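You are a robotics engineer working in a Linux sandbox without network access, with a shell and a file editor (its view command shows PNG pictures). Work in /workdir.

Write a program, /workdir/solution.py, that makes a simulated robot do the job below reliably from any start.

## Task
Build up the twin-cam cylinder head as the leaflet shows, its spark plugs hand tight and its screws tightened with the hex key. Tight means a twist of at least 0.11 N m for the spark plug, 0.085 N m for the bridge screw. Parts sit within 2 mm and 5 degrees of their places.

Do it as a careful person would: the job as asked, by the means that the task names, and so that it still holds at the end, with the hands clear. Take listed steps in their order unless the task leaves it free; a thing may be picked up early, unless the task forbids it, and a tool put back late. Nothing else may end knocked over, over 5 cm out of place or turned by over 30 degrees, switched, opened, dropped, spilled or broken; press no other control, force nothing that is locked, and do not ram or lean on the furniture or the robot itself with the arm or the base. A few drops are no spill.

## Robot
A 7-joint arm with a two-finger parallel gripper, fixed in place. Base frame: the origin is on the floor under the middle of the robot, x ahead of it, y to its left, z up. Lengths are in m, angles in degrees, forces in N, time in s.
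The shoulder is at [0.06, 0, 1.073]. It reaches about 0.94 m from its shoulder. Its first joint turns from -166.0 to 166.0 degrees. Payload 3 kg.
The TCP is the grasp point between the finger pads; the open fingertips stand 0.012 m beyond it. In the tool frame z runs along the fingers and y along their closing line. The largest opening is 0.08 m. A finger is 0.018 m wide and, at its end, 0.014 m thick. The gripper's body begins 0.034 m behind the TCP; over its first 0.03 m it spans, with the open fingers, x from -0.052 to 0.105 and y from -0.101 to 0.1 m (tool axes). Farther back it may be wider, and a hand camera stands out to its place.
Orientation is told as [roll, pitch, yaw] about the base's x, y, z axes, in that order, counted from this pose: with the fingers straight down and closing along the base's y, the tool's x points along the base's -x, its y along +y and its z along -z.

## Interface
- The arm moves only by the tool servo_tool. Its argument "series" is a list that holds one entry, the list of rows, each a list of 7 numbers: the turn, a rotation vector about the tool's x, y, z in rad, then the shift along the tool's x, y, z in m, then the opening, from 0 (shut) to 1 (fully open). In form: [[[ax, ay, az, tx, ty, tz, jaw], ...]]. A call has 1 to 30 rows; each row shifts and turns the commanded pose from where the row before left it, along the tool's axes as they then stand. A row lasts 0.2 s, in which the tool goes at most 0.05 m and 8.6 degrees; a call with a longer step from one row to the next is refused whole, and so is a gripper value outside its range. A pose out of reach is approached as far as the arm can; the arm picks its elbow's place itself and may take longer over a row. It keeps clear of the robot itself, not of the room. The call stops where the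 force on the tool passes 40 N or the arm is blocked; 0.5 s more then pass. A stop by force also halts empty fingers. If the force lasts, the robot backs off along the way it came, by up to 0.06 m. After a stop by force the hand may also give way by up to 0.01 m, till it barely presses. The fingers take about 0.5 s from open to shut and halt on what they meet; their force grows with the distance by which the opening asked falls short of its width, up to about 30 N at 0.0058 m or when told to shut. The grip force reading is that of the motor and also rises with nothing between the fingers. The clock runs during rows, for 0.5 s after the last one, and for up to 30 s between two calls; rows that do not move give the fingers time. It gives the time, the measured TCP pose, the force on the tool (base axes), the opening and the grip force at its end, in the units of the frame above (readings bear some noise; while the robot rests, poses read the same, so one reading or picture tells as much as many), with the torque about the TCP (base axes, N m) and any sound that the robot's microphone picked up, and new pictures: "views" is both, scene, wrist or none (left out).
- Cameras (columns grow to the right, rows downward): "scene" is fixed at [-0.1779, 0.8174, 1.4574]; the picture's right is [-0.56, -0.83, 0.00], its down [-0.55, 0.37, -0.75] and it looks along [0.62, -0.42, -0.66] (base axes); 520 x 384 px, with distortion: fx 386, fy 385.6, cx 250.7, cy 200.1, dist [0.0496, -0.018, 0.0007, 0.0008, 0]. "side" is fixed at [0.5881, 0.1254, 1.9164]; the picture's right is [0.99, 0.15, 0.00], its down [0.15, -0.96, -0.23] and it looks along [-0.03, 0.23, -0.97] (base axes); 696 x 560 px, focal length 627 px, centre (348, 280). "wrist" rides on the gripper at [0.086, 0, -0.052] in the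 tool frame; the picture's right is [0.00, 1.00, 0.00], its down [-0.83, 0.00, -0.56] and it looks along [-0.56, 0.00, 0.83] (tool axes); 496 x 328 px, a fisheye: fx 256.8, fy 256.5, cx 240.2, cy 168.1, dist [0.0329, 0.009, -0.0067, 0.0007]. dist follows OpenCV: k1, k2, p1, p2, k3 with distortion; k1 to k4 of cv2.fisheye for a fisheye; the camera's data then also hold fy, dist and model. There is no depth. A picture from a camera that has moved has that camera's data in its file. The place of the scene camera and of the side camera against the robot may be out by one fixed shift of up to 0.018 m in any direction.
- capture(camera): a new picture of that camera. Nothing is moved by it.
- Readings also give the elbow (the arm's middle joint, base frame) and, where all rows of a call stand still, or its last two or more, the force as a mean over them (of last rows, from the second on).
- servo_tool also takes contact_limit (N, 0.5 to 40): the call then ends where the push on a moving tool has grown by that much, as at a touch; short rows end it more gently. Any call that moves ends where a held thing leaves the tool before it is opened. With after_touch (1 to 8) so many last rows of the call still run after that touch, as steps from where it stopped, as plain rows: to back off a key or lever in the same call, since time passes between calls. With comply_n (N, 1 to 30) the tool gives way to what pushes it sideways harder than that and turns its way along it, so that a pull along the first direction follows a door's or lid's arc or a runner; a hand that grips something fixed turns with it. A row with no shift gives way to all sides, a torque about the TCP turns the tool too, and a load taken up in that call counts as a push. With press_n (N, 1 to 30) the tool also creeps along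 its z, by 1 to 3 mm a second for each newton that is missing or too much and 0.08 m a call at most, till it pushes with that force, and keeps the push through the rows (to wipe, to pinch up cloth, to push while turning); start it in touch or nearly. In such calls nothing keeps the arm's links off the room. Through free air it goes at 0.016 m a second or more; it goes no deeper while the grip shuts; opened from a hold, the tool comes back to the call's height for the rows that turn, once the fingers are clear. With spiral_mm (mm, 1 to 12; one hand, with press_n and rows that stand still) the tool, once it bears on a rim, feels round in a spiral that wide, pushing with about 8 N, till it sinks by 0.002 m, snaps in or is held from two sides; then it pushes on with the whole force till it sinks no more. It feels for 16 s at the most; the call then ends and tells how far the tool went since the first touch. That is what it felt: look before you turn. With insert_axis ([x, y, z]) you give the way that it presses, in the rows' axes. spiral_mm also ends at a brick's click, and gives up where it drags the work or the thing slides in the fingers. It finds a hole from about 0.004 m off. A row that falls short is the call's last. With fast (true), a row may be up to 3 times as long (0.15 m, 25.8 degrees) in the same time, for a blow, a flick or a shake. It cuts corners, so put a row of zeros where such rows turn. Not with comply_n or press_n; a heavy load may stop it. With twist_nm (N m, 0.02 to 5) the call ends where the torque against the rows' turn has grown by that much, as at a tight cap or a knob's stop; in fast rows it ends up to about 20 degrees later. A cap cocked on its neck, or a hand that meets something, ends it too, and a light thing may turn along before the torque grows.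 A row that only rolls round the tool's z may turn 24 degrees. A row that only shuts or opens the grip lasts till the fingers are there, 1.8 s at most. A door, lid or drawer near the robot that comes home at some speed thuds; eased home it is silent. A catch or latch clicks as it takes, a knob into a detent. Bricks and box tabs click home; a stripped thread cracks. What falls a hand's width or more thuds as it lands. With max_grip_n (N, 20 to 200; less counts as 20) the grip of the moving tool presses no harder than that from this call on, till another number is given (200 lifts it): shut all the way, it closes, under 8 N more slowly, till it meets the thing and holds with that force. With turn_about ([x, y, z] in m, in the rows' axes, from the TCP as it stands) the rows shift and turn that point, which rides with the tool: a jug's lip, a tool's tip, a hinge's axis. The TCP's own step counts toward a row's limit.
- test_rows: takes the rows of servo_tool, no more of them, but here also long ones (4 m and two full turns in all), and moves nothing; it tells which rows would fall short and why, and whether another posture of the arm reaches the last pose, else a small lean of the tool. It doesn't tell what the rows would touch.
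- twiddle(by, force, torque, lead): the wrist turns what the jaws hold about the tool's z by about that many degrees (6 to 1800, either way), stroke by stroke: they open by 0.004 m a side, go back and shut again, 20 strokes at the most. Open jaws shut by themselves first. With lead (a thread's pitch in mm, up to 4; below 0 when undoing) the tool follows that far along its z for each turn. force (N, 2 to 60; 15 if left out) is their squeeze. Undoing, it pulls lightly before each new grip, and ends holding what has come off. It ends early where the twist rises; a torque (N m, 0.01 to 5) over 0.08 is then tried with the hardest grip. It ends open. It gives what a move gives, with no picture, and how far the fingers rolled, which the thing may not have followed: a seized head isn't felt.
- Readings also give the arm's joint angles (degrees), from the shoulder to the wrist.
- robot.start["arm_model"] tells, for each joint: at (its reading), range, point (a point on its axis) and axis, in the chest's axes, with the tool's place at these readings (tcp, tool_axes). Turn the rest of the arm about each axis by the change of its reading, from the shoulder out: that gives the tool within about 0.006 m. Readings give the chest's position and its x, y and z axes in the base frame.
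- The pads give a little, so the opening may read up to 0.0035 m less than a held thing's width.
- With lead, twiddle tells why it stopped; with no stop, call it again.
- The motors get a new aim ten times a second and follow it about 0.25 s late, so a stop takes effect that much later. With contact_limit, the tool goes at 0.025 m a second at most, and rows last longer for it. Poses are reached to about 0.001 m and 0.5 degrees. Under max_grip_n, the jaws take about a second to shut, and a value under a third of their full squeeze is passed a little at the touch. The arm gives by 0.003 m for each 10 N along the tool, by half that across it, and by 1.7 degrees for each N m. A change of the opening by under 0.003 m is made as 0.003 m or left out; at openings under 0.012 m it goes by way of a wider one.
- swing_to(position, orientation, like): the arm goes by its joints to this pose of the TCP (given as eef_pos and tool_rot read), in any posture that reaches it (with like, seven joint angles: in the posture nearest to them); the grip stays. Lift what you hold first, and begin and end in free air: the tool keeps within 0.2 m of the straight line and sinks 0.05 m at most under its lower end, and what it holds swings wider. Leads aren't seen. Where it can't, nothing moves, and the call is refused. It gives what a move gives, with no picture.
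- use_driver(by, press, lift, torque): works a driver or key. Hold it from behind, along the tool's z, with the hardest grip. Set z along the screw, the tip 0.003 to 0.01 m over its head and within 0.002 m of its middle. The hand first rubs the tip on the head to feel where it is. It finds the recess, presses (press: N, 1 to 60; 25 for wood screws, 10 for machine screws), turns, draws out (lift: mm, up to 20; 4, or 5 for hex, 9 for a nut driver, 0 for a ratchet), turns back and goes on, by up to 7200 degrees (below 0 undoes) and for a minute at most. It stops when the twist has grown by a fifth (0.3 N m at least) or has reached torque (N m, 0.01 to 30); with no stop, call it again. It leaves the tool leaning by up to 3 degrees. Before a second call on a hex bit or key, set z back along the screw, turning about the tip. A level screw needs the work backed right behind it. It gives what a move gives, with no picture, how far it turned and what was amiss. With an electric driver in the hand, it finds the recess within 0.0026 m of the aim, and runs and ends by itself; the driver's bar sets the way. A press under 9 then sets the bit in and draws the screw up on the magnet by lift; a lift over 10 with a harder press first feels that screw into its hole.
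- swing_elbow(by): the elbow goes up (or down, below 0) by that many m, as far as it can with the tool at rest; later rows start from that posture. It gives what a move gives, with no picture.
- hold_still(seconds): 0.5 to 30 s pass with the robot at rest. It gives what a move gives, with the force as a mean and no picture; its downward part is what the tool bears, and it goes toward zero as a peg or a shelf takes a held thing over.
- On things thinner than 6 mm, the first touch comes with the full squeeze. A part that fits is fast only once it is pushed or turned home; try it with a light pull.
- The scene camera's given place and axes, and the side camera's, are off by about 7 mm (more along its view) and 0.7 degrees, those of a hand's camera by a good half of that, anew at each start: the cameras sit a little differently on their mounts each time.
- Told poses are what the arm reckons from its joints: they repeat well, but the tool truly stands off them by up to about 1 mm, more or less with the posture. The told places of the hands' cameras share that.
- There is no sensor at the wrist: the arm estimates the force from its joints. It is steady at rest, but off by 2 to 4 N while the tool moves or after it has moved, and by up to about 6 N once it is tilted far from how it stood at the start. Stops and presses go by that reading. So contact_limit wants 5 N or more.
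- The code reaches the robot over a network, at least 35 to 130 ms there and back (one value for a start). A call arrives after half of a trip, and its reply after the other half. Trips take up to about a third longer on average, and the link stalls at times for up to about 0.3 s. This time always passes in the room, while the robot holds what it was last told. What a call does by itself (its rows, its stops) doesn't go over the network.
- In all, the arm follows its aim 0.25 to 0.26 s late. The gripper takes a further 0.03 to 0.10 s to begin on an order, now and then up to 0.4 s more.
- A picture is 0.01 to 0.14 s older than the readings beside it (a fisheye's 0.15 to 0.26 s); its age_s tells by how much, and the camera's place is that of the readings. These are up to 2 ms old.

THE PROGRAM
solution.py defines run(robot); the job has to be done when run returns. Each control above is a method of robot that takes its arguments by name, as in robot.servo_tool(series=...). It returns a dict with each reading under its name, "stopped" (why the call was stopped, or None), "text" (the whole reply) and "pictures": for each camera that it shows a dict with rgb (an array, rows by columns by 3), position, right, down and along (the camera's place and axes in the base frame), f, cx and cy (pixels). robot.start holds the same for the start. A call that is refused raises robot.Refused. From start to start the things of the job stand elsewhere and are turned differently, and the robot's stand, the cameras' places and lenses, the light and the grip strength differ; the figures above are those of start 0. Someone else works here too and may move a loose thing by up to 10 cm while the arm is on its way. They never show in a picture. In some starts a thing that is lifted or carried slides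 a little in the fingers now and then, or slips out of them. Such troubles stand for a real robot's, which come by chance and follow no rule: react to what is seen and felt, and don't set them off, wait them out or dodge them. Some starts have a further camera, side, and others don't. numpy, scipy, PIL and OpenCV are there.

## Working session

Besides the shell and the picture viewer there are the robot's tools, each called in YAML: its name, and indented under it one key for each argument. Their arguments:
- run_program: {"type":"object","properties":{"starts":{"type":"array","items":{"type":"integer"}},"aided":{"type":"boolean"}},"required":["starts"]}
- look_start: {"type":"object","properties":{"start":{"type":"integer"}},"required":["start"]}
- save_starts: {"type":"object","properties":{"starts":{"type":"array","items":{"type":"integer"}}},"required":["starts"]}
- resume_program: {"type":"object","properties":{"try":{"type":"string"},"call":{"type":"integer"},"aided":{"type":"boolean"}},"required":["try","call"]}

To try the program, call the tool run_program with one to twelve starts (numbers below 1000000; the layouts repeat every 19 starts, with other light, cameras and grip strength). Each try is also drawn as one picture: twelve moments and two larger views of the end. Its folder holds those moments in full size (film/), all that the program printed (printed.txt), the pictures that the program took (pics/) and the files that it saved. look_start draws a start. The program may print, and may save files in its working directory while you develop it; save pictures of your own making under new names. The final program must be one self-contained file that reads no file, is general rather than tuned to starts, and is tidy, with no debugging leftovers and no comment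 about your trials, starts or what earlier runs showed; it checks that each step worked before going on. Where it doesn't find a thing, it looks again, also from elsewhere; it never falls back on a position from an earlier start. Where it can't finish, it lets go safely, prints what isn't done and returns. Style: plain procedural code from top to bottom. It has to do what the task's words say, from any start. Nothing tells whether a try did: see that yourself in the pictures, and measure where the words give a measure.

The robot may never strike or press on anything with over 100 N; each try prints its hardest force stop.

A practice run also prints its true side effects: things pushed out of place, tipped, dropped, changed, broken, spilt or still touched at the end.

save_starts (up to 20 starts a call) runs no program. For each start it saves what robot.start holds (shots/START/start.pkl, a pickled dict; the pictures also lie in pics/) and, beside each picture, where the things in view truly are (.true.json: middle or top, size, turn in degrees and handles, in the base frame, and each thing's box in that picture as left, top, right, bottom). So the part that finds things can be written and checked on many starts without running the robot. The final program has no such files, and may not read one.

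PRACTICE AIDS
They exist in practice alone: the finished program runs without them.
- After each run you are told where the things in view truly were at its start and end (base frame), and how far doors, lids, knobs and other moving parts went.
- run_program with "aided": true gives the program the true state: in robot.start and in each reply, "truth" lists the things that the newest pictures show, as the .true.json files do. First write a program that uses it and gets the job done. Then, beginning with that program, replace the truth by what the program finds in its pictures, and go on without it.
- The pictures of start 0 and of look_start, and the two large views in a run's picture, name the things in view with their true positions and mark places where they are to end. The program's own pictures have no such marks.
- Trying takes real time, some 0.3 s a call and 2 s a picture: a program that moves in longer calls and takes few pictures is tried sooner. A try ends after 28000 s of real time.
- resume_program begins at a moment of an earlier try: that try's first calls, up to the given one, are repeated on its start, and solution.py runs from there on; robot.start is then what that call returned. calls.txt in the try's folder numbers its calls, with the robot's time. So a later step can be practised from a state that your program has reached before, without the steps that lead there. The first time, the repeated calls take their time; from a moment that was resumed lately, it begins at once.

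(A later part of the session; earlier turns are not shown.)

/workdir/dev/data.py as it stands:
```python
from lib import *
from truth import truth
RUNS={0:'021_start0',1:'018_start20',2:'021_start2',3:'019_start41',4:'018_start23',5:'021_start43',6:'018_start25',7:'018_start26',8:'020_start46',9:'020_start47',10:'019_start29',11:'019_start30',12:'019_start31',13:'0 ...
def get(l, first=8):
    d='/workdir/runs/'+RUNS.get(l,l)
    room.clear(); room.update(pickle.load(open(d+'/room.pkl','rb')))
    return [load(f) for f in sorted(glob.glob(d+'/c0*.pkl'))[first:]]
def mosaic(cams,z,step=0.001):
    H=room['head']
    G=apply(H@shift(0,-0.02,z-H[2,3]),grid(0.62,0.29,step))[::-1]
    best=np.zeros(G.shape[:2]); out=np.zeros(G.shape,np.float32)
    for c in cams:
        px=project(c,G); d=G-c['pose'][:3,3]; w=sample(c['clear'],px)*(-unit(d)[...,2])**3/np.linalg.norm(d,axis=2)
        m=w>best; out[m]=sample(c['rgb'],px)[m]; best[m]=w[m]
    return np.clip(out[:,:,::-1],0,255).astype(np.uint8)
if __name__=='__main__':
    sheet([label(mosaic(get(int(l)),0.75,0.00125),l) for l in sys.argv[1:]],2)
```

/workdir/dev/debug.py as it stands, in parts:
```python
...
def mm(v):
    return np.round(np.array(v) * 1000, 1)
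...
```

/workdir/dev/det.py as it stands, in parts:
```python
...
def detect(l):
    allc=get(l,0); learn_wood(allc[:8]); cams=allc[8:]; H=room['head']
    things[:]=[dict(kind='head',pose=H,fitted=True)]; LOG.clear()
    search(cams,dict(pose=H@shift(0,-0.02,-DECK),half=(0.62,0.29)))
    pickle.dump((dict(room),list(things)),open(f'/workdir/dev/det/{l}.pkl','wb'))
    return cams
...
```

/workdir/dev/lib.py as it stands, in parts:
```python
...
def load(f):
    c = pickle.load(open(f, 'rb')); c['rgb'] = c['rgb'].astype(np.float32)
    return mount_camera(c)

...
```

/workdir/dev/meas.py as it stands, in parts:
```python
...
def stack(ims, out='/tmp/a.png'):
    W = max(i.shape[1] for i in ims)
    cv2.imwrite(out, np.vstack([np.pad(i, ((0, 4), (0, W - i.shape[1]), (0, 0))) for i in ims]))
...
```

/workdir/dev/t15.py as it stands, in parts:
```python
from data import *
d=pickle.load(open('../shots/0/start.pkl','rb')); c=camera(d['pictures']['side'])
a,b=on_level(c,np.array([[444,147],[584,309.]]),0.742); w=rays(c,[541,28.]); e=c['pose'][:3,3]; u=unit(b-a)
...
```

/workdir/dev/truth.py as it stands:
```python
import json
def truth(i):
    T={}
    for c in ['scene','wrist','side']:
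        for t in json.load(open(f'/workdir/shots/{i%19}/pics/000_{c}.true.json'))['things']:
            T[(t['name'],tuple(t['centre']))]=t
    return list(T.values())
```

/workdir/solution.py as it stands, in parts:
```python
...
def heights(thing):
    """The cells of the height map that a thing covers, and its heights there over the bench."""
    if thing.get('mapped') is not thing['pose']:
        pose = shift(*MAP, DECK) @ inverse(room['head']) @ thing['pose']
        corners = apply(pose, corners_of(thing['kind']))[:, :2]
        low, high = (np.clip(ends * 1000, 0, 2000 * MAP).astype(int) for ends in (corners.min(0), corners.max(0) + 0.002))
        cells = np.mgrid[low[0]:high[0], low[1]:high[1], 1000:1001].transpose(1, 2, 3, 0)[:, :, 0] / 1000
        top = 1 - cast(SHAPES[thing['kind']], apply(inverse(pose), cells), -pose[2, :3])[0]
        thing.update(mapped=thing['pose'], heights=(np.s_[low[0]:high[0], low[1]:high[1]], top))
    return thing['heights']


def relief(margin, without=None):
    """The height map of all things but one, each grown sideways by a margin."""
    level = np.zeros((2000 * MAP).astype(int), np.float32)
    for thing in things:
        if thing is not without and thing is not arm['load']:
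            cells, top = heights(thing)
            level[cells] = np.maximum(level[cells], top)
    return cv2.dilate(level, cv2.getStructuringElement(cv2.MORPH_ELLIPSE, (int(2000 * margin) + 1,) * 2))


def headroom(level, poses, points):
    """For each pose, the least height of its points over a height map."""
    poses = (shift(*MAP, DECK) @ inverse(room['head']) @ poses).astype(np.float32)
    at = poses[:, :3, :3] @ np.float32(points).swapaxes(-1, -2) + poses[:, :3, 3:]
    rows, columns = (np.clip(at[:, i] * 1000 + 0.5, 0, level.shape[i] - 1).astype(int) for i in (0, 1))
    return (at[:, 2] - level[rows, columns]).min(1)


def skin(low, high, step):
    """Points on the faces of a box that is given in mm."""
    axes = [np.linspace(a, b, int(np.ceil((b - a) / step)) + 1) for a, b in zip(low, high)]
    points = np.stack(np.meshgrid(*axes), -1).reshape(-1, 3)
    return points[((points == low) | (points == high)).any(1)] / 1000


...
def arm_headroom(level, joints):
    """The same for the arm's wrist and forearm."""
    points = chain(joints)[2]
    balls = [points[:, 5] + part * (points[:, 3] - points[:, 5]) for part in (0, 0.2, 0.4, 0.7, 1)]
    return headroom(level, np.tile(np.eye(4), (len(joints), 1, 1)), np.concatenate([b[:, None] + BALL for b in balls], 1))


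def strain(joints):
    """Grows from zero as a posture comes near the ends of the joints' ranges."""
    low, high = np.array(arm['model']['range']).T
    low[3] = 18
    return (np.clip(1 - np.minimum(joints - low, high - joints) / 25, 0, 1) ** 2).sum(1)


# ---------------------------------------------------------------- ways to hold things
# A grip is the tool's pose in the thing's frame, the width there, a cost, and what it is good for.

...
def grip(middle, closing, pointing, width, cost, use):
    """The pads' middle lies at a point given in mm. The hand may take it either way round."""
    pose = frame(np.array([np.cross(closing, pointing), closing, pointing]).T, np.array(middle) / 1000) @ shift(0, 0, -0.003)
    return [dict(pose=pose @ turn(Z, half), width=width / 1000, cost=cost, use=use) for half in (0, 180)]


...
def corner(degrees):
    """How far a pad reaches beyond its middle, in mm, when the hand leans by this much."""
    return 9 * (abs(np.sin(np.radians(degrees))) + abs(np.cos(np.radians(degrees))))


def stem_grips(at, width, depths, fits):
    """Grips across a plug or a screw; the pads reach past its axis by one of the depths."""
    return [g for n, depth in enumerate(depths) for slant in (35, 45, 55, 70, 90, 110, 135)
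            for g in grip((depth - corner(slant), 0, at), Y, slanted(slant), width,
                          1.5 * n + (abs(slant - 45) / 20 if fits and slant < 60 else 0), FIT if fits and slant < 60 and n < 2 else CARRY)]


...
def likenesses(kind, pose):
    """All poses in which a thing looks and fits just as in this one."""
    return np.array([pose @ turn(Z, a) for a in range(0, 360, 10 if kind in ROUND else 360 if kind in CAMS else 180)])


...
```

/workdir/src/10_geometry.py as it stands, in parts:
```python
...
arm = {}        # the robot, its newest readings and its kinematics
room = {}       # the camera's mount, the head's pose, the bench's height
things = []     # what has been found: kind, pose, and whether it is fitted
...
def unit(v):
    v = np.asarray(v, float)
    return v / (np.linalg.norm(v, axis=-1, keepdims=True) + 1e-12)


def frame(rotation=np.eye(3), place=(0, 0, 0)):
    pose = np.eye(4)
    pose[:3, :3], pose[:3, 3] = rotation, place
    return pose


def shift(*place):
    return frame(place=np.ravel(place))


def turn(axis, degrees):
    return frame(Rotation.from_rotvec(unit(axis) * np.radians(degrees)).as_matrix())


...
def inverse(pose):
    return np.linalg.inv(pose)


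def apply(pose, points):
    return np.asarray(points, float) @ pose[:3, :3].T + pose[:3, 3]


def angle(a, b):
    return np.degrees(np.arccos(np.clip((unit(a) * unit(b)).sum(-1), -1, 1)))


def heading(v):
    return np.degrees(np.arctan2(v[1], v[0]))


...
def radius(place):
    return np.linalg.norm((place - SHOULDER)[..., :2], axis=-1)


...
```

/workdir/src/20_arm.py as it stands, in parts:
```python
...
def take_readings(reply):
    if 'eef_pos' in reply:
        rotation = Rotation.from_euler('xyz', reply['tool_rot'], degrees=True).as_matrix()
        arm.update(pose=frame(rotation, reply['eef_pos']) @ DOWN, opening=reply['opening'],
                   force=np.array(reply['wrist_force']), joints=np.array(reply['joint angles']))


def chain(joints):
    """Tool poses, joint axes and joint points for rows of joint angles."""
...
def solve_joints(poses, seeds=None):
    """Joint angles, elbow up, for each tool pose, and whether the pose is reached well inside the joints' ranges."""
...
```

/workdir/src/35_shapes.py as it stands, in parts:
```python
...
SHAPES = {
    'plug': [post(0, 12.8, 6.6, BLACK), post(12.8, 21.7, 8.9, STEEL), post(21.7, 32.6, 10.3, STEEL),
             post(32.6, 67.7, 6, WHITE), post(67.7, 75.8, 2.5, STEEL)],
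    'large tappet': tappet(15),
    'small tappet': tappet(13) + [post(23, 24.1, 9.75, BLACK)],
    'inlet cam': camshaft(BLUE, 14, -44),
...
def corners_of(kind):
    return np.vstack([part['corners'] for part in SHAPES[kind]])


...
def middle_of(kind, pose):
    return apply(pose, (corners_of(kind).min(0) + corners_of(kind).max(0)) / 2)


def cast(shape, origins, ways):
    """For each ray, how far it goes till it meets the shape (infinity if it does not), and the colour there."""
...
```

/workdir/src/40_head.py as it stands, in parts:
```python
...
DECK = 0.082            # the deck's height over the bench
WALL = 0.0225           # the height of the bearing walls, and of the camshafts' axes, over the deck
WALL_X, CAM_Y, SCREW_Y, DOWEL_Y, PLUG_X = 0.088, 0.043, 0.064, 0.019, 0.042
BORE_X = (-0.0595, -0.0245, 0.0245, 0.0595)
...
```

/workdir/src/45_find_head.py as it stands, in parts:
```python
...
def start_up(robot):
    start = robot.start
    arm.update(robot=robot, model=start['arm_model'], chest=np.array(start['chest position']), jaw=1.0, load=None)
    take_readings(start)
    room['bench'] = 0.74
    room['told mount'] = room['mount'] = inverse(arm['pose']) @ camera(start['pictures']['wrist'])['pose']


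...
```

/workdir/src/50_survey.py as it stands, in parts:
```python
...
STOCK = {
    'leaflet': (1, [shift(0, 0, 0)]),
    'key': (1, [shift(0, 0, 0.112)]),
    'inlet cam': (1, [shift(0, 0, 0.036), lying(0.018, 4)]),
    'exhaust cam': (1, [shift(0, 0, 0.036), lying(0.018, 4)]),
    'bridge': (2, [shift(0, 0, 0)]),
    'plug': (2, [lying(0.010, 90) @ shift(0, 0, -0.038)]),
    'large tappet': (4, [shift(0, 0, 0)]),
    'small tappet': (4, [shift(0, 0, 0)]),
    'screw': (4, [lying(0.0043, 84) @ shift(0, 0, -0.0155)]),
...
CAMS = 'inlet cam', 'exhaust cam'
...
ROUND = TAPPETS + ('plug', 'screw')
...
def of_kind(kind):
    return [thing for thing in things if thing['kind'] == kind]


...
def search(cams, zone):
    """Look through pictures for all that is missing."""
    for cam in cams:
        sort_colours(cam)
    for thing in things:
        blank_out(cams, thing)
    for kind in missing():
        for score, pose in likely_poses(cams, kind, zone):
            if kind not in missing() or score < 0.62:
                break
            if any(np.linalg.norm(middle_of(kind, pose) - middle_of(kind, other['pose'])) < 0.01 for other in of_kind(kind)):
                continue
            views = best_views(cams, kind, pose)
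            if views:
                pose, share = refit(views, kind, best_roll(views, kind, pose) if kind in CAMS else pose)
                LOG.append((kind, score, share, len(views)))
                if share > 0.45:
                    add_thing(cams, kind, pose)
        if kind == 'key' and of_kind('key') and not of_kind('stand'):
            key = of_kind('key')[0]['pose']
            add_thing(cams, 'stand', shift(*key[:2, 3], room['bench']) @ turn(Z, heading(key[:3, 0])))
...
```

View /tmp/b.png

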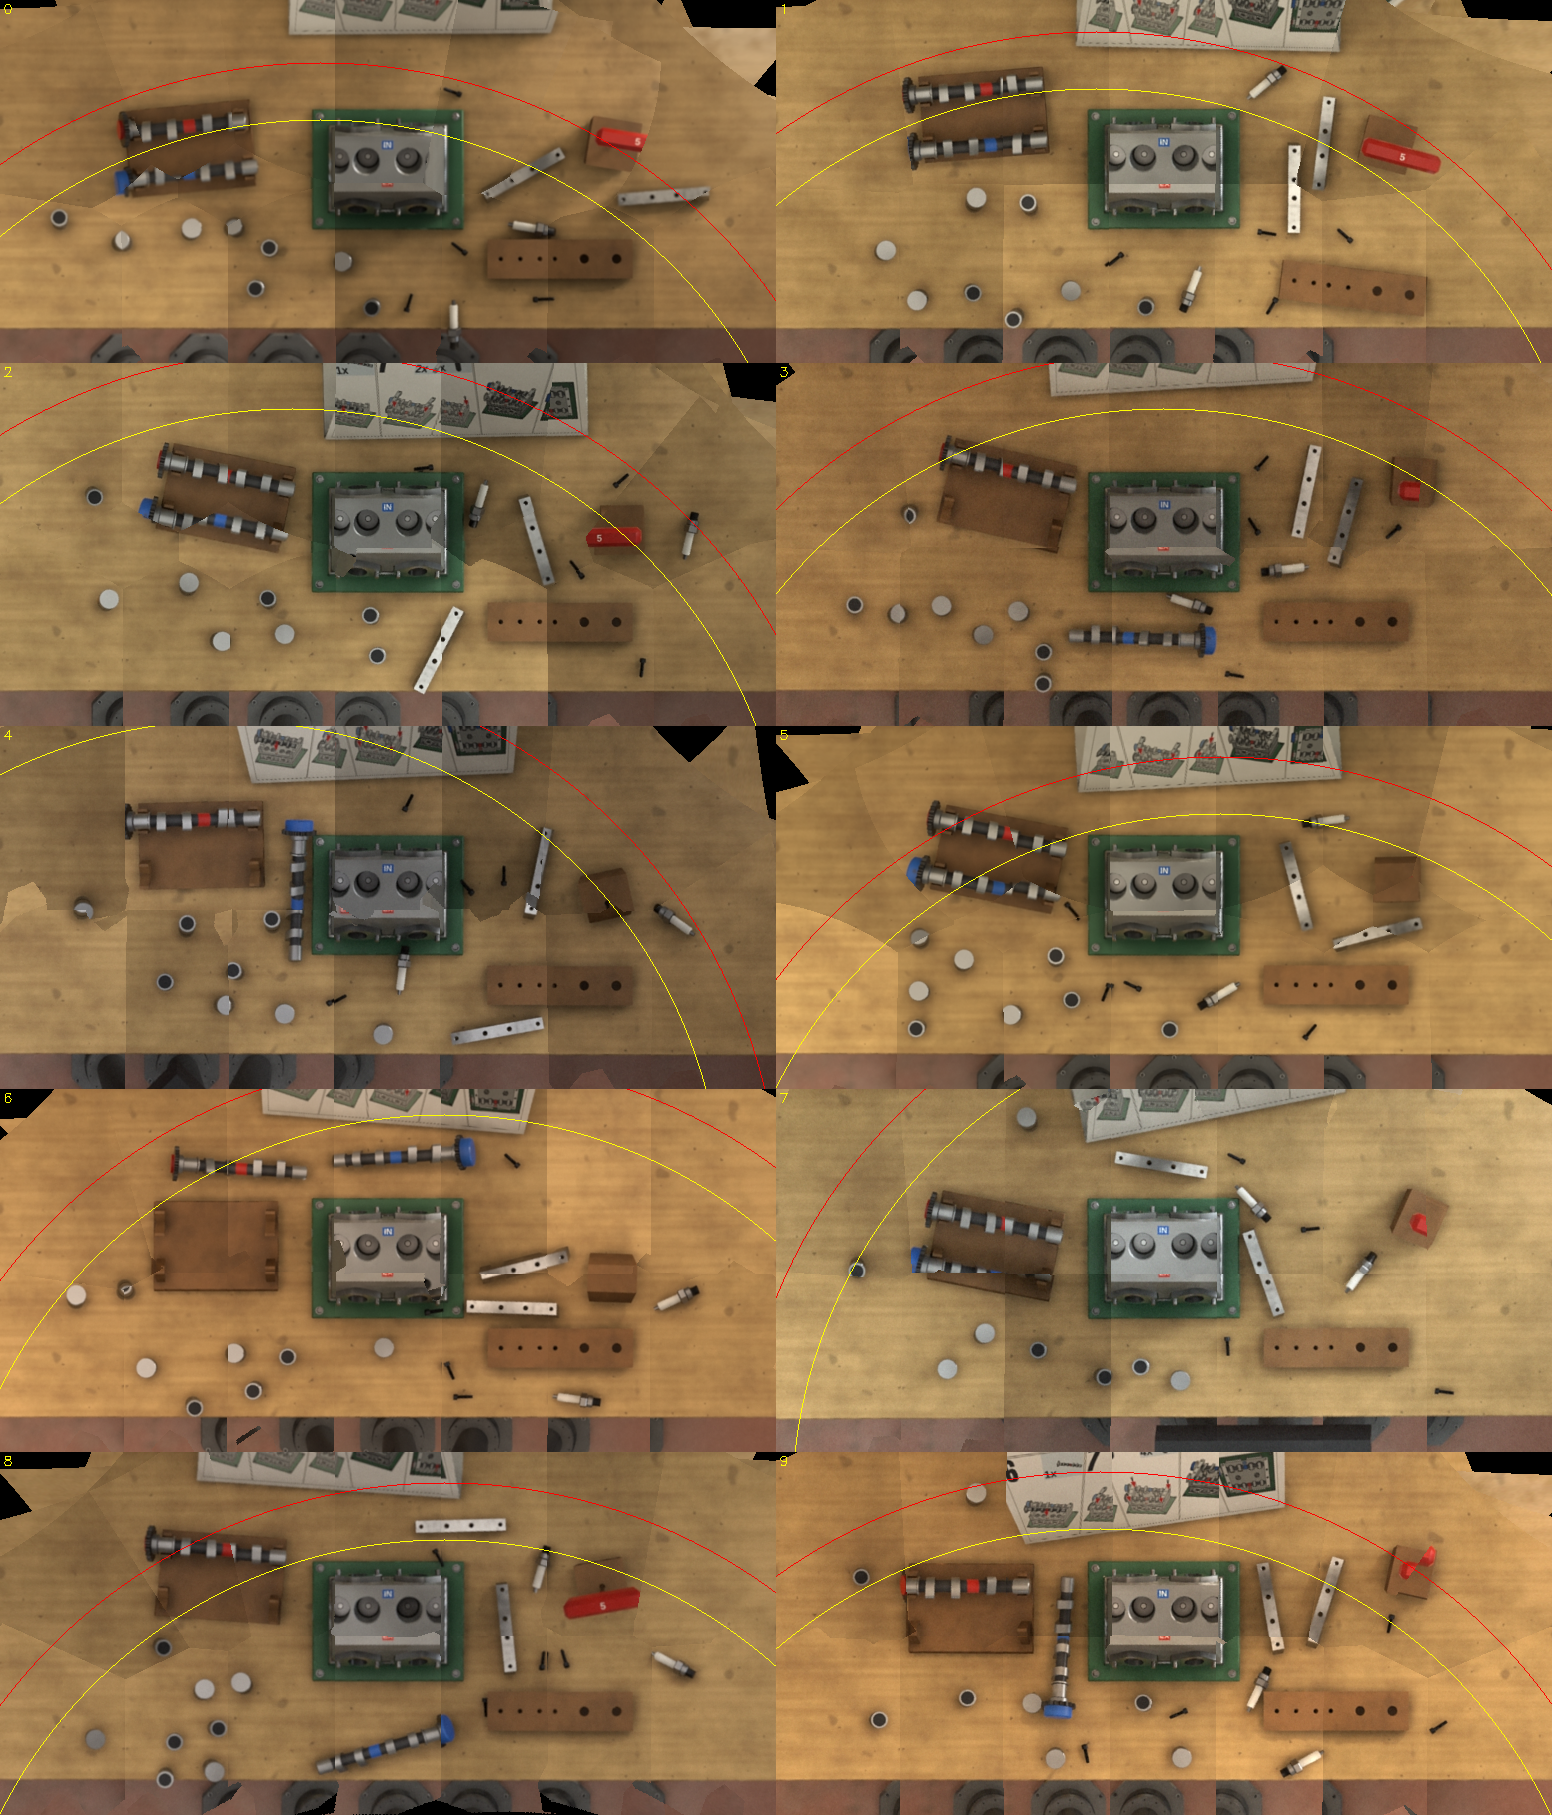

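View /tmp/a.png

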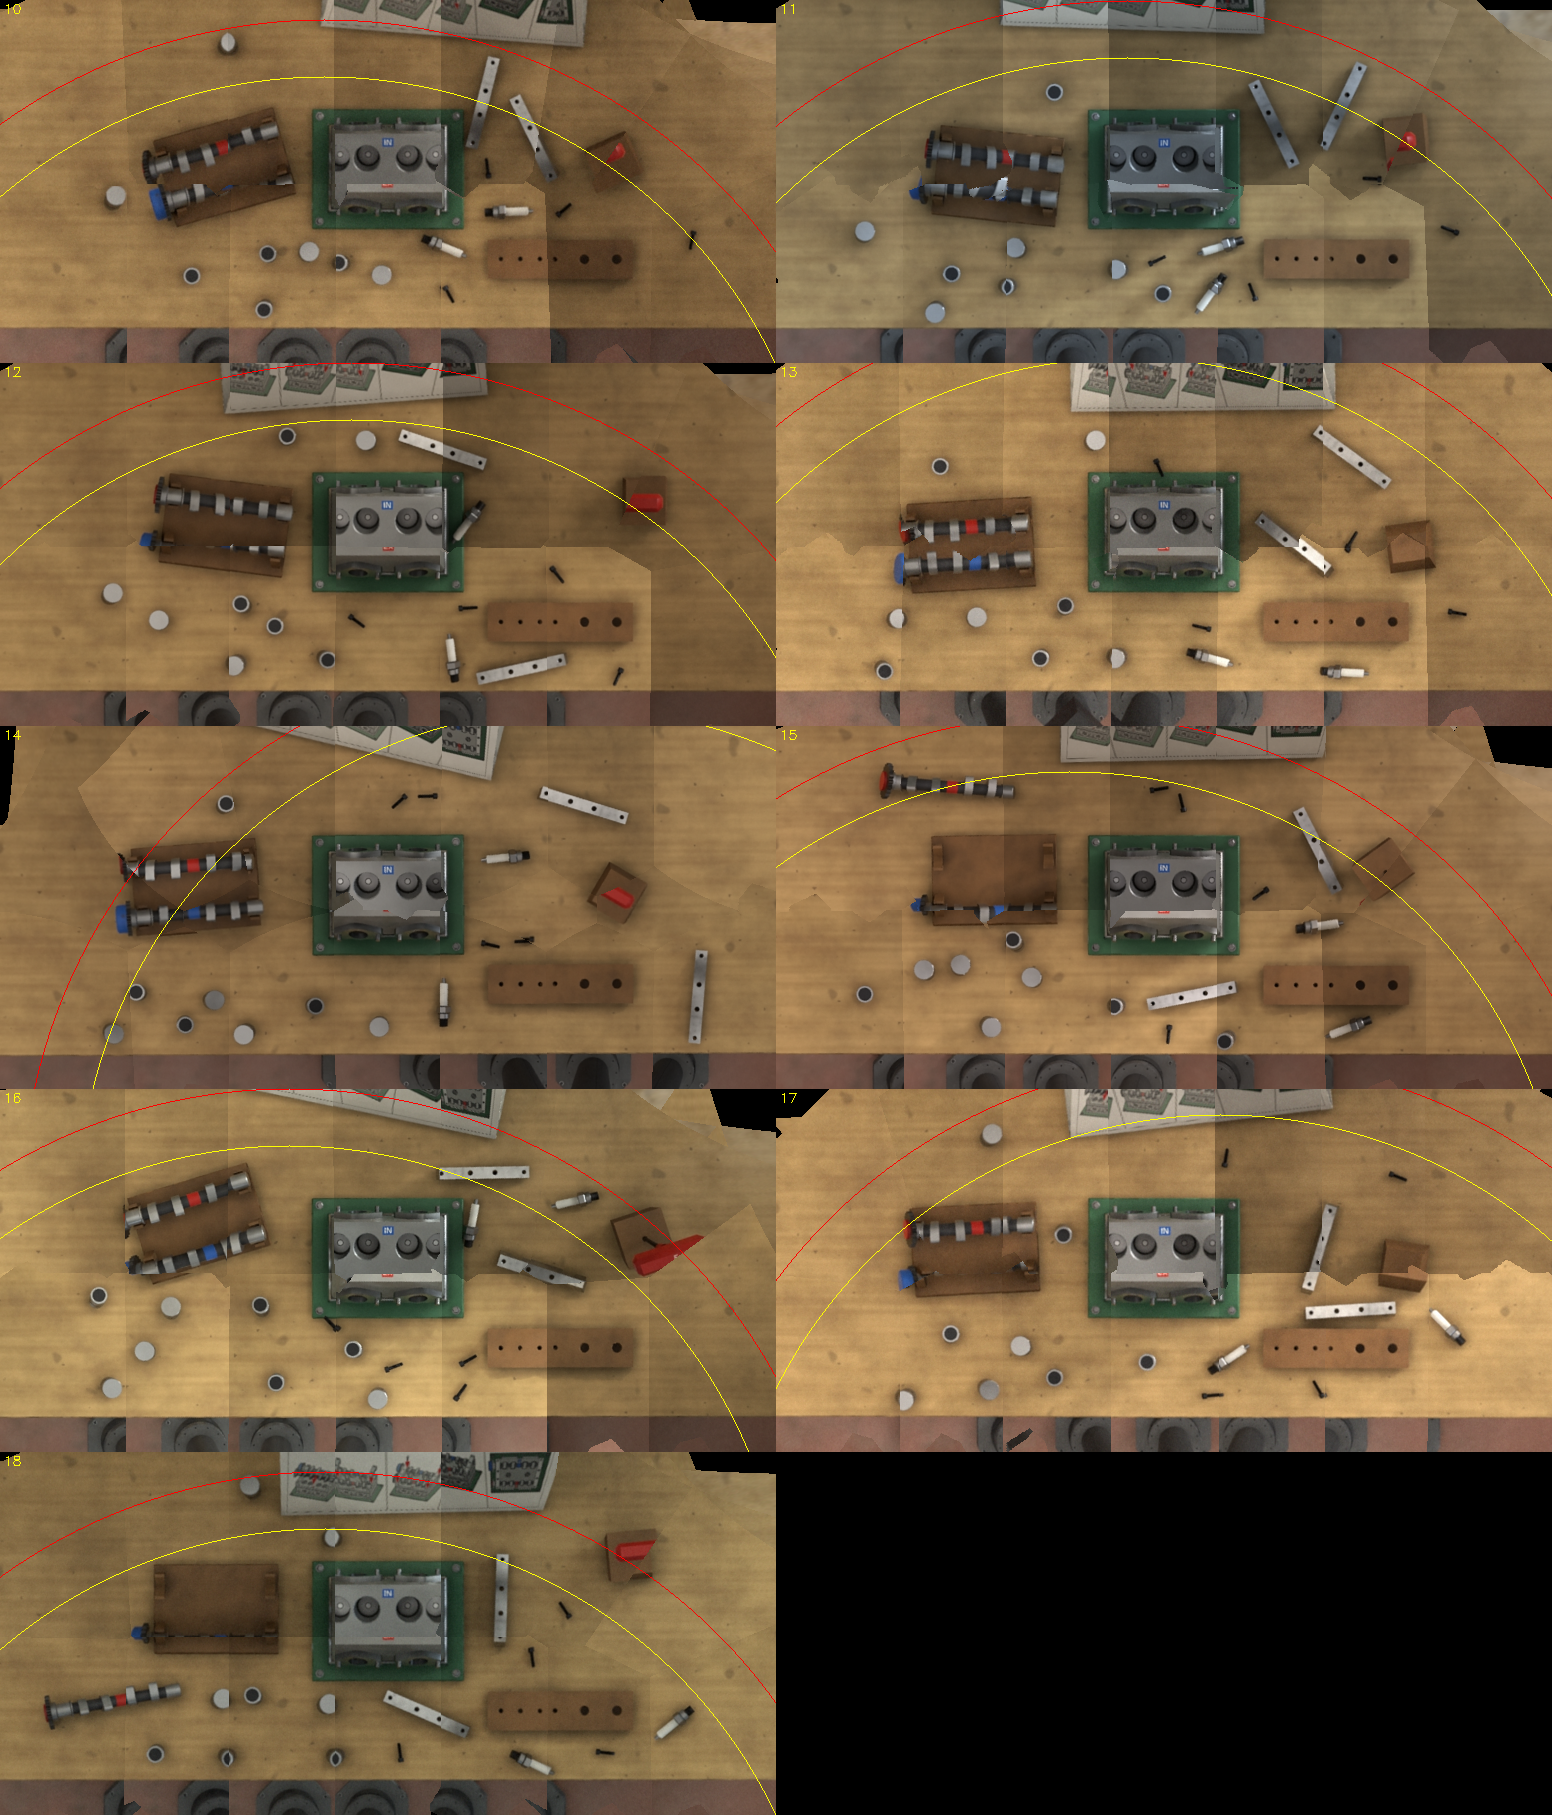

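```bash
cd /workdir; export OMP_NUM_THREADS=1 OPENBLAS_NUM_THREADS=1; cp -r src /tmp/src_bak1; python3 - <<'E'
import pickle
d=pickle.load(open('shots/0/start.pkl','rb')); print(d['arm_model']['range'], d['arm_model']['at'])
E
cat > src/60_plan.py <<'E'


# ---------------------------------------------------------------- room for the hand

MAP = np.array([0.8, 0.5])      # half the size of the height map, in the head's frame; a cell is 1 mm wide
PLAY = 0.0035                   # how far an open finger stands off the thing that it takes or leaves


def map_frame(slope):
    """Base frame to map. With a slope, the map is sheared: it shows the room for a hand that comes in aslant."""
    shear = np.eye(4)
    shear[:2, 2] = np.negative(slope)
    return shear @ shift(*MAP, DECK) @ inverse(room['head'])


def heights(thing, slope):
    """The cells of the height map that a thing covers, and its heights there over the bench."""
    key = thing['pose'].tobytes(), slope
    if key not in thing.setdefault('mapped', {}):
        pose = map_frame(slope) @ thing['pose']
        corners = apply(pose, corners_of(thing['kind']))[:, :2]
        low, high = (np.clip(ends * 1000, 0, 2000 * MAP).astype(int) for ends in (corners.min(0), corners.max(0) + 0.002))
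        cells = np.mgrid[low[0]:high[0], low[1]:high[1], 1000:1001].transpose(1, 2, 3, 0)[:, :, 0] / 1000
        top = 1 - cast(SHAPES[thing['kind']], apply(inverse(pose), cells), -inverse(pose)[:3, 2])[0]
        thing['mapped'][key] = np.s_[low[0]:high[0], low[1]:high[1]], top
    return thing['mapped'][key]


def relief(margin, without=None, slope=(0, 0)):
    """The height map of all things but one, each grown sideways by a margin."""
    level = np.zeros((2000 * MAP).astype(int), np.float32)
    for thing in things:
        if thing is not without and thing is not arm['load']:
            cells, top = heights(thing, slope)
            level[cells] = np.maximum(level[cells], top)
    return cv2.dilate(level, cv2.getStructuringElement(cv2.MORPH_ELLIPSE, (int(2000 * margin) + 1,) * 2)), map_frame(slope)


def headroom(terrain, poses, points):
    """For each pose, the least height of its points over a height map."""
    level, poses = terrain[0], np.float32(terrain[1] @ poses)
    at = poses[:, :3, :3] @ np.float32(points).swapaxes(-1, -2) + poses[:, :3, 3:]
    rows, columns = (np.clip(at[:, i] * 1000 + 0.5, 0, level.shape[i] - 1).astype(np.int32) for i in (0, 1))
    return (at[:, 2] - level[rows, columns]).min(1)


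def skin(low, high, step):
    """Points on the faces of a box that is given in mm."""
    axes = [np.linspace(a, b, int(np.ceil((b - a) / step)) + 1) for a, b in zip(low, high)]
    points = np.stack(np.meshgrid(*axes), -1).reshape(-1, 3)
    return points[((points == low) | (points == high)).any(1)] / 1000


FINGER = np.vstack([skin((-9, 0, -6), (9, 14.5, 12), 3.7), skin((-9, 6, -15), (9, 21, -9), 6), skin((-9, 4, -34), (9, 26, -20), 7)])
PALM = np.vstack([skin((-20, -101, -68), (20, 101, -34), 10), skin((-35, -101, -100), (35, 101, -75), 14),
                  skin((-52, -22, -82), (-25, 22, -45), 10), skin((30, -19, -100), (108, 19, -66), 13),
                  skin((56, -19, -60), (103, 19, -58), 10), skin((74, -19, -52), (96, 19, -49), 10),
                  skin((-45, -45, -260), (45, 45, -110), 23)])
BALL = 0.06 * unit(skin((-1, -1, -1), (1, 1, 1), 0.7))


def fingers(opening):
    return np.vstack([(FINGER + opening / 2 * Y) * [1, side, 1] for side in (-1, 1)])


def surface_of(kind):
    return np.vstack([part['edges'][::2, :3] for part in SHAPES[kind]] + [corners_of(kind)])


def arm_headroom(terrain, joints):
    """The same for the arm's wrist and forearm."""
    points = chain(joints)[2]
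    balls = [points[:, 5] + part * (points[:, 3] - points[:, 5]) for part in (0, 0.2, 0.4, 0.7, 1)]
    return headroom(terrain, np.tile(np.eye(4), (len(joints), 1, 1)), np.concatenate([b[:, None] + BALL for b in balls], 1))


def strain(joints):
    """Grows from zero as a posture comes near the ends of the joints' ranges."""
    low, high = np.array(arm['model']['range']).T
    low[3] = 18
    return (np.clip(1 - np.minimum(joints - low, high - joints) / 25, 0, 1) ** 2).sum(1)


def surroundings(thing, slope=(0, 0)):
    """Height maps without a thing, grown by several margins in mm."""
    return {margin: relief(margin / 1000, thing, slope) for margin in (1, 4, 8, 13)}


def tool_costs(tools, openings, maps):
    """How awkward each of these tool poses is; infinity where the hand has no room or the arm does not reach."""
    cost = (angle(tools[:, :3, 2], -Z) / 35) ** 2 + 4 * np.abs(tools[:, 2, 1])
    good = (tools[:, 2, 2] < -0.45) & (np.abs(tools[:, 2, 1]) < 0.72)
    for opening in np.unique(openings[good]):
        some = np.flatnonzero(good & (openings == opening))
        good[some] = headroom(maps[1], tools[some], fingers(opening)) > 0.0004
        some = some[good[some]]
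        cost[some] += sum(weight * (headroom(maps[margin], tools[some], fingers(opening)) < 0) for margin, weight in ((4, 1.5), (8, 0.5)))
    good[good] = headroom(maps[4], tools[good], PALM) > 0.002
    if good.any():
        joints, reached = solve_joints(tools[good])
        cost[good] += 4 * strain(joints) + np.clip(2 - headroom(maps[13], tools[good], PALM) / 0.004, 0, 2)
        good[good] = reached & (arm_headroom(maps[4], joints) > 0.01)
    for tool in arm['failed']:
        cost += 6 * ((np.linalg.norm(tools[:, :3, 3] - tool[:3, 3], axis=1) < 0.02) & (np.abs(tools - tool).max((1, 2)) < 0.3))
    return np.where(good, cost, np.inf)


# ---------------------------------------------------------------- ways to hold things
# A grip is the tool's pose in the thing's frame, the thing's width there, a cost, and what it is good for:
# to fit the thing into its place, to carry it, to drag it between the fingers, or to press on it with shut fingers.

FIT, CARRY, DRAG, PRESS = range(4)


def grip(middle, closing, pointing, width, cost, use, within=np.eye(4)):
    """The pads' middle lies at a point given in mm. The hand may take it either way round."""
    pose = frame(np.array([np.cross(closing, pointing), closing, pointing]).T, np.array(middle) / 1000) @ shift(0, 0, -0.003)
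    return [dict(pose=within @ pose @ turn(Z, half), width=width / 1000, cost=cost, use=use,
                 opening=0.0 if use == PRESS else min(width / 1000 + 2 * PLAY, 0.08)) for half in (0, 180)]


def slanted(degrees, toward=X):
    """Down the z axis, leaning toward another axis."""
    return np.sin(np.radians(degrees)) * toward - np.cos(np.radians(degrees)) * Z


def corner(degrees):
    """How far a pad reaches beyond its middle, in mm, when the hand leans by this much."""
    return 9 * (abs(np.sin(np.radians(degrees))) + abs(np.cos(np.radians(degrees))))


SLANTS = 0, -15, 15, -30, 30, -43, 43


def stem_grips(at, width, depths, fits):
    """Grips across a plug or a screw; the pads reach past its axis by one of the depths."""
    return [g for n, depth in enumerate(depths) for slant in (35, 45, 55, 70, 90, 110, 125, 135)
            for g in grip((depth - corner(slant), 0, at), Y, slanted(slant), width,
                          1.5 * n + (abs(slant - 45) / 20 if fits and slant < 60 else 0), FIT if fits and slant < 60 and n < 2 else CARRY)]


def skew_grips(kind, at, length, width, skews, tips):
    """Grips at an angle to a lying plug or screw, which turns between the pads; the fingertips end at one of these heights."""
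    grips = []
    for skew in skews:
        a = np.radians(abs(skew))
        span = min(length * np.sin(a) + width * np.cos(a), (24 * np.sin(a) + width) / np.cos(a))
        within = inverse(STOCK[kind][1][0]) @ shift(at / 1000, 0, 0) @ turn(Z, skew)
        grips += [g for n, tip in enumerate(tips) for slant in SLANTS
                  for g in grip((0, 0, tip + corner(slant)), Y, slanted(slant), round(span), 3 + n + np.sin(2 * a), CARRY, within)]
    return grips


def press_grips(points, within=np.eye(4)):
    """The shut fingertips on top of a thing, at one of these points in mm."""
    return [g for point in points for yaw in range(0, 180, 15) for slant in SLANTS
            for g in grip((0, 0, corner(slant)), Y, slanted(slant), 0, 3, PRESS,
                          within @ shift(np.array(point) / 1000) @ turn(Z, yaw) @ shift(offset(slant) / 1000, 0, 0))]


def offset(slant):
    """Where the pads' middle lies, in mm, from the lowest edge of fingertips that lean by this much."""
    return 9 * np.sign(slant) * (np.cos(np.radians(slant)) - abs(np.sin(np.radians(slant))))


def tappet_grips(width):
    return ([g for slant in (0, 10, 20, 30, 40) for g in grip((0, 0, 11.7 + corner(slant)), Y, slanted(slant), width, 0, FIT)]
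            + [g for slant in (15, 30, 45, 90, 135, 150) for g in grip((0, 0, 14), Y, slanted(slant), width, 1, CARRY)]
            + grip((-7, 0, 18), Y, slanted(47), width, 3, CARRY)
            + [g for slant in (0, 15, 30, 45) for g in grip((offset(slant), 0, 24 + corner(slant)), Y, slanted(slant), 0, 3, PRESS)])


def cam_grips():
    stations = [(-4, slant, 17.6, abs(slant) / 15, FIT) for slant in (0, -15, 15, -30, 30)]
    stations += [(-42, 0, 17.6, 5, CARRY), (42, 0, 17.6, 5, DRAG)]
    stations += [(at, slant, 22, 5, DRAG) for at in (-88, 90) for slant in (0, -20, 20, -40, 40)]
    return [dict(g, pose=turn(X, roll) @ g['pose']) for at, slant, width, cost, use in stations
            for g in grip((at, 0, 0), Y, slanted(slant), width, cost, use) for roll in range(0, 360, 6)]


GRIPS = {
    'plug': stem_grips(50, 12, (8.5, 6, 4), True) + stem_grips(27, 21, (8,), False) + stem_grips(59, 12, (6,), False)
            + skew_grips('plug', 7, 76, 19, (-45, -30, -15, 15, 30, 45), (1.5, 6)) + skew_grips('plug', 0, 76, 3, (90,), (1.5, 6))
            + press_grips([(-11, 0, 20), (12, 0, 16), (25, 0, 16)], inverse(STOCK['plug'][1][0])),
    'screw': stem_grips(27.7, 10, (3.9, 2.5), True) + stem_grips(12, 6, (2.7,), False)
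             + skew_grips('screw', 0, 31, 10, (-75, -60, -45, -30, -15, 15, 30, 45, 60, 75, 90), (0.8, 2.5))
             + press_grips([(12, 0, 10)], inverse(STOCK['screw'][1][0])),
    'large tappet': tappet_grips(30),
    'small tappet': tappet_grips(26),
    'inlet cam': cam_grips(),
    'exhaust cam': cam_grips(),
    'bridge': [g for at in (0, -14, 14, -26, 26, -45, 45, -62, 62) for slant in SLANTS
               for g in grip((0, at, 3.5 + corner(slant)), X, slanted(slant, Y), 18, abs(at) / 12 + abs(slant) / 30, FIT if abs(at) < 30 else DRAG)]
              + press_grips([(0, at, 18) for at in (0, -45, 45)]),
    'key': [g for slant in SLANTS + (-53, 53) for g in grip((0, 0, -2), Y, slanted(slant), 16.5, 0, CARRY if slant else FIT)]
           + [g for slant in SLANTS + (-53, 53) for g in grip((0, 0, 0), X, slanted(slant, Y), 73.5, 1, CARRY)],
}


def likenesses(kind, pose):
    """All poses in which a thing looks and fits just as in this one."""
    return np.array([pose @ turn(Z, a) for a in range(0, 360, 10 if kind in ROUND else 360 if kind in CAMS else 180)])


def grip_costs(kind, pose, uses, maps, wanted=True):
    """For each grip on a thing in this pose, its cost and the tool's pose. Only wanted grips with these uses count."""
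    poses, openings, costs, use = (np.array([g[key] for g in GRIPS[kind]]) for key in ('pose', 'opening', 'cost', 'use'))
    tools = likenesses(kind, pose)[:, None] @ poses
    tried = np.zeros(tools.shape[:2], bool) | (np.isin(use, uses) & wanted)
    table = np.full(tried.shape, np.inf)
    table[tried] = tool_costs(tools[tried], np.broadcast_to(openings, tried.shape)[tried], maps)
    return table.min(0) + costs, tools[table.argmin(0), np.arange(len(costs))]
E
sed -i "s/jaw=1.0, load=None)/jaw=1.0, load=None, failed=[])/" src/45_find_head.py
sed -i "s/if kind not in missing() or score < 0.62:/if kind not in missing() or score < (0.55 if kind in CAMS else 0.62):/" src/50_survey.py
cd dev; (python3 det.py 0 2 5 14 4 > /tmp/d1.txt &  python3 det.py 6 13 17 8 > /tmp/d2.txt; wait); cat /tmp/d1.txt /tmp/d2.txt
```

```text
[[-164.0, 164.0], [-99.0, 99.0], [-164.0, 164.0], [6.0, 174.0], [-164.0, 164.0], [-33.0, 179.0], [-209.0, 119.0]] [2.61, -27.49, 0.92, 140.2, 0.45, 67.25, 3.28]
0 21 missing [] ['plug [0.1 0.  2. ] tilt 90 90', 'screw [ 0.1 -0.6  0.1] tilt 84 81', 'screw [-1.   0.   0.2] tilt 84 80'] []
2 21 missing [] [] []
5 20 missing [] [] []
14 21 missing [] ['exhaust cam [ 0.3 -2.1  0.4] tilt 0 2'] []
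4 19 missing [] ['inlet cam [-0.1  0.1  1.4] tilt 81 75', 'exhaust cam [ 1.9 -0.7 -0. ] tilt 0 0'] [('inlet cam', 0.76, 0.59), ('exhaust cam', 0.81, 0.59)]
6 19 missing ['key'] ['inlet cam [-0.1  0.7  0.7] tilt 81 78', 'exhaust cam [ 0.5 -0.6  1. ] tilt 10 10'] [('key', 0.68, 0.23)]
13 19 missing ['key'] ['screw [ 0.3 -0.4 -0.3] tilt 106 99'] [('key', 0.66, 0.35)]
17 20 missing ['key'] [] [('key', 0.65, 0.33), ('key', 0.62, 0.14), ('inlet cam', 0.66, 0.74), ('screw', 0.83, 0.39)]
8 19 missing [] ['inlet cam [0.  0.6 0.5] tilt 149 155', 'plug [-0.6  0.6  1.9] tilt 90 88', 'screw [-0.1 -0.1 -0.1] tilt 107 101'] [('screw', 0.84, 0.54), ('screw', 0.83, 0.56)]
```

```bash
cd /workdir; export OMP_NUM_THREADS=1 OPENBLAS_NUM_THREADS=1
python3 - <<'E'
s=open('src/60_plan.py').read()
old=s[s.index("    stations = [(-4, slant, 17.6"):s.index("    return [dict(g, pose=turn(X, roll)")]
s=s.replace(old,"""    stations = [(1 if slant > 20 else -4, slant, 17.6, abs(slant) / 15, FIT) for slant in (0, -15, 15, -30, 30)]
    stations += [(-42, 0, 17.6, 5, CARRY), (42, 0, 17.6, 5, DRAG), (-88, 0, 22, 5, DRAG), (-86, -20, 22, 5, DRAG)]
    stations += [(90, slant, 22, 5, DRAG) for slant in (20, 0, -20, -40)]
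""")
open('src/60_plan.py','w').write(s)
E
cat > dev/pl.py <<'E'
from data import *
import time
_d=pickle.load(open('../shots/0/start.pkl','rb'))
arm.update(model=_d['arm_model'],chest=np.array(_d['chest position']),load=None,jaw=1.0,failed=[]); take_readings(_d)
def world(l):
    r,t=pickle.load(open(f'/workdir/dev/det/{l}.pkl','rb')); room.clear(); room.update(r); things[:]=t
    for x in things: x.pop('mapped',None)
    if not of_kind('key'):
        k=[x for x in truth(l) if 'key' in x['name']]
        c=k[0]['centre'] if k else apply(room['head'],(0.36,0,0))
        P=shift(*c[:2],room['bench'])@frame(room['head'][:3,:3])
        things.extend([dict(kind='key',pose=P@shift(0,0,0.112),fitted=False),dict(kind='stand',pose=P,fitted=False)])
    for x in things:
        if x['kind'] in ('plug','screw') and headroom(relief(0,x),x['pose'][None],surface_of(x['kind'])*[0,0,1]+[0,0,0])[0]>0 and abs(middle_of(x['kind'],x['pose'])[2]-room['bench']-(0.01 if x['kind']=='plug' else 0.0043))<0.0025:
            m=middle_of(x['kind'],x['pose']); x['pose']=shift(*m[:2],room['bench'])@turn(Z,heading(x['pose'][:3,2]))@STOCK[x['kind']][1][0]
SEATS=[('plug',shift(x,0,-0.012),0.006) for x in (-PLUG_X,PLUG_X)]+[('large tappet',shift(x,CAM_Y,-0.0146),0.004) for x in BORE_X]+[('small tappet',shift(x,-CAM_Y,-0.0146),0.004) for x in BORE_X]+[('inlet cam',shift(0,CAM_Y,WALL),0),('exhaust cam',shift(0,-CAM_Y,WALL),0)]+[('bridge',shift(x,0,WALL),0) for x in (-WALL_X,WALL_X)]+[('screw',shift(x,y,0.0207),0.009) for x in (-WALL_X,WALL_X) for y in (-SCREW_Y,SCREW_Y)]
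def use_of(k): return np.array([g['use'] for g in GRIPS[k]])
if __name__=='__main__':
  for l in map(int,sys.argv[1:]):
    world(l); H=room['head']; t0=time.time(); out=[]
    for kind,seat,drop in SEATS:
        res=[]; u=use_of(kind)
        place=grip_costs(kind,H@shift(0,0,drop)@seat,(FIT,),surroundings(None))[0]
        for t in of_kind(kind):
            if t['fitted']: continue
            pick=grip_costs(kind,t['pose'],(FIT,),surroundings(t))[0]
            if np.isinf((pick+place).min()): pick=grip_costs(kind,t['pose'],(FIT,CARRY,DRAG,PRESS),surroundings(t))[0]
            res.append(((pick+place).min(),pick[u<=CARRY].min(),pick.min(),place.min(),id(t),t))
        if not res: continue
        d,c,e,n,_,t=min(res)
        at=(apply(inverse(H),middle_of(kind,t["pose"]))[:2]*1000).round().astype(int)
        out.append(f'{kind[:1]}{d:.0f}' if d<99 else f'{kind[:3]}~{c:.0f}' if c<99 else f'{kind[:3].upper()}[{e:.0f}]@{at}'.replace('  ',' '))
        if n>99: out.append('NOSEAT')
        t.update(pose=H@seat,fitted=True)
    for t in of_kind('key'):
        p=grip_costs('key',t['pose'],(FIT,CARRY),surroundings(t))[0]
        out.append('key r=%.2f %.0f %.0f'%(radius(t['pose'][:3,3]),p[use_of('key')==FIT].min(),p.min()))
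    print(l,round(time.time()-t0),' '.join(out),flush=True)
E
cd dev; (timeout 560 python3 pl.py 0 1 2 3 4 5 6 7 8 9 > /tmp/d1.txt 2>&1 &  timeout 560 python3 pl.py 10 11 12 13 14 15 16 17 18 > /tmp/d2.txt 2>&1; wait); cat /tmp/d1.txt /tmp/d2.txt
```

```text
0 12 p4 plu~4 l4 l1 l1 l4 s3 s1 s1 s3 i1 e1 b1 BRI[4]@[441 -44] s3 s8 scr~0 SCR[inf]@[102 124] key r=0.89 inf 2
1 11 plu~0 plu~2 l4 l1 l1 l4 s3 s1 s1 s3 i1 e1 b3 b6 s4 scr~0 scr~0 scr~1 key r=0.85 inf 1
2 11 plu~4 PLU[4]@[483 -7] l4 l1 l1 l4 s3 s1 s1 s3 i1 e1 b1 b6 s4 scr~3 SCR[8]@[374 82] SCR[inf]@[ 58 101] key r=0.80 0 0
3 11 p5 PLU[4]@[ 40 -115] l4 l1 l1 l4 s3 s1 s1 s3 inl~4 e1 b1 b1 s3 scr~0 scr~2 scr~5 key r=0.79 0 0
4 12 plu~0 PLU[5]@[459 -42] l4 l1 l1 l4 s3 s1 s1 s3 INL[inf]@[-146  6] e1 b1 BRI[3]@[241 35] scr~1 scr~3 scr~6 SCR[4]@[125 11] key r=0.80 0 0
5 12 plu~3 plu~3 l4 l1 l1 l4 s3 s1 s1 s3 i1 e5 b3 b4 scr~0 scr~1 scr~3 SCR[6]@[-145 -25] key r=0.75 0 0
6 10 p4 plu~0 l4 l1 l1 l4 s3 s1 s1 s3 INL[inf]@[ 25 160] e1 b1 b2 s3 s3 scr~0 SCR[9]@[ 74 -86] key r=0.63 0 0
7 11 plu~0 plu~3 l4 l1 l1 l5 s3 s1 s1 s3 i1 e1 BRI[3]@[ -4 148] BRI[3]@[160 -25] s5 s6 scr~3 scr~6 key r=0.51 0 0
8 9 p7 p9 l4 l1 l1 l4 s3 s1 s1 s3 inl~0 e5 BRI[3]@[189 -12] BRI[3]@[116 151] s5 SCR[4]@[ 156 -138] SCR[inf]@[ 82 100] SCR[inf]@[-180 102] key r=0.77 0 0
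9 10 p8 plu~3 l4 l1 l1 lar~7 s3 s1 s1 s3 INL[6]@[-162 -42] e1 b1 BRI[3]@[170 21] s4 s5 scr~0 scr~3 key r=0.88 inf 2
10 9 p7 p6 l4 l1 l1 l4 s3 s1 s1 s3 i1 e1 b1 b3 s4 s8 scr~0 scr~3 key r=0.81 inf 0
11 12 plu~0 plu~3 l4 l1 l1 l4 s3 s1 s1 s3 i1 e1 bri~8 BRI[3]@[176 73] s3 s4 scr~1 scr~3 key r=0.80 0 0
12 9 p9 plu~8 l4 l1 l1 l6 s3 s1 s1 s3 i1 e1 b1 BRI[3]@[ 88 131] s3 s4 scr~1 scr~3 key r=0.82 inf 0
13 9 p4 p4 l4 l1 l1 l4 s3 s1 s1 s3 i1 e1 b1 b1 s6 scr~3 scr~7 SCR[6]@[ -8 102] key r=0.67 0 0
14 12 plu~0 plu~0 l4 l1 l1 l4 s3 s2 s1 s5 i1 e2 b1 b1 s4 scr~2 scr~5 scr~4 key r=0.51 0 0
15 10 p9 plu~0 l4 l1 l1 l4 s3 s1 s1 s3 i1 e1 b1 BRI[3]@[ 45 -161] s4 s6 scr~4 scr~4 key r=0.82 inf 0
16 11 p3 plu~5 l4 l1 l1 l4 s3 s1 s1 s3 i1 e1 b1 BRI[3]@[152 135] s5 s7 scr~0 SCR[4]@[ -91 -105] key r=0.86 inf 1
17 10 plu~0 plu~3 l4 l1 l1 l4 s3 s1 s1 s5 i1 e1 b4 b7 s3 s3 s3 scr~0 key r=0.63 0 0
18 10 p4 p5 l4 l1 l6 LAR[inf]@[-90 132] s3 s1 s1 s3 i0 e1 b12 BRI[3]@[181 34] s3 s5 s4 scr~0 key r=0.90 inf 3
```

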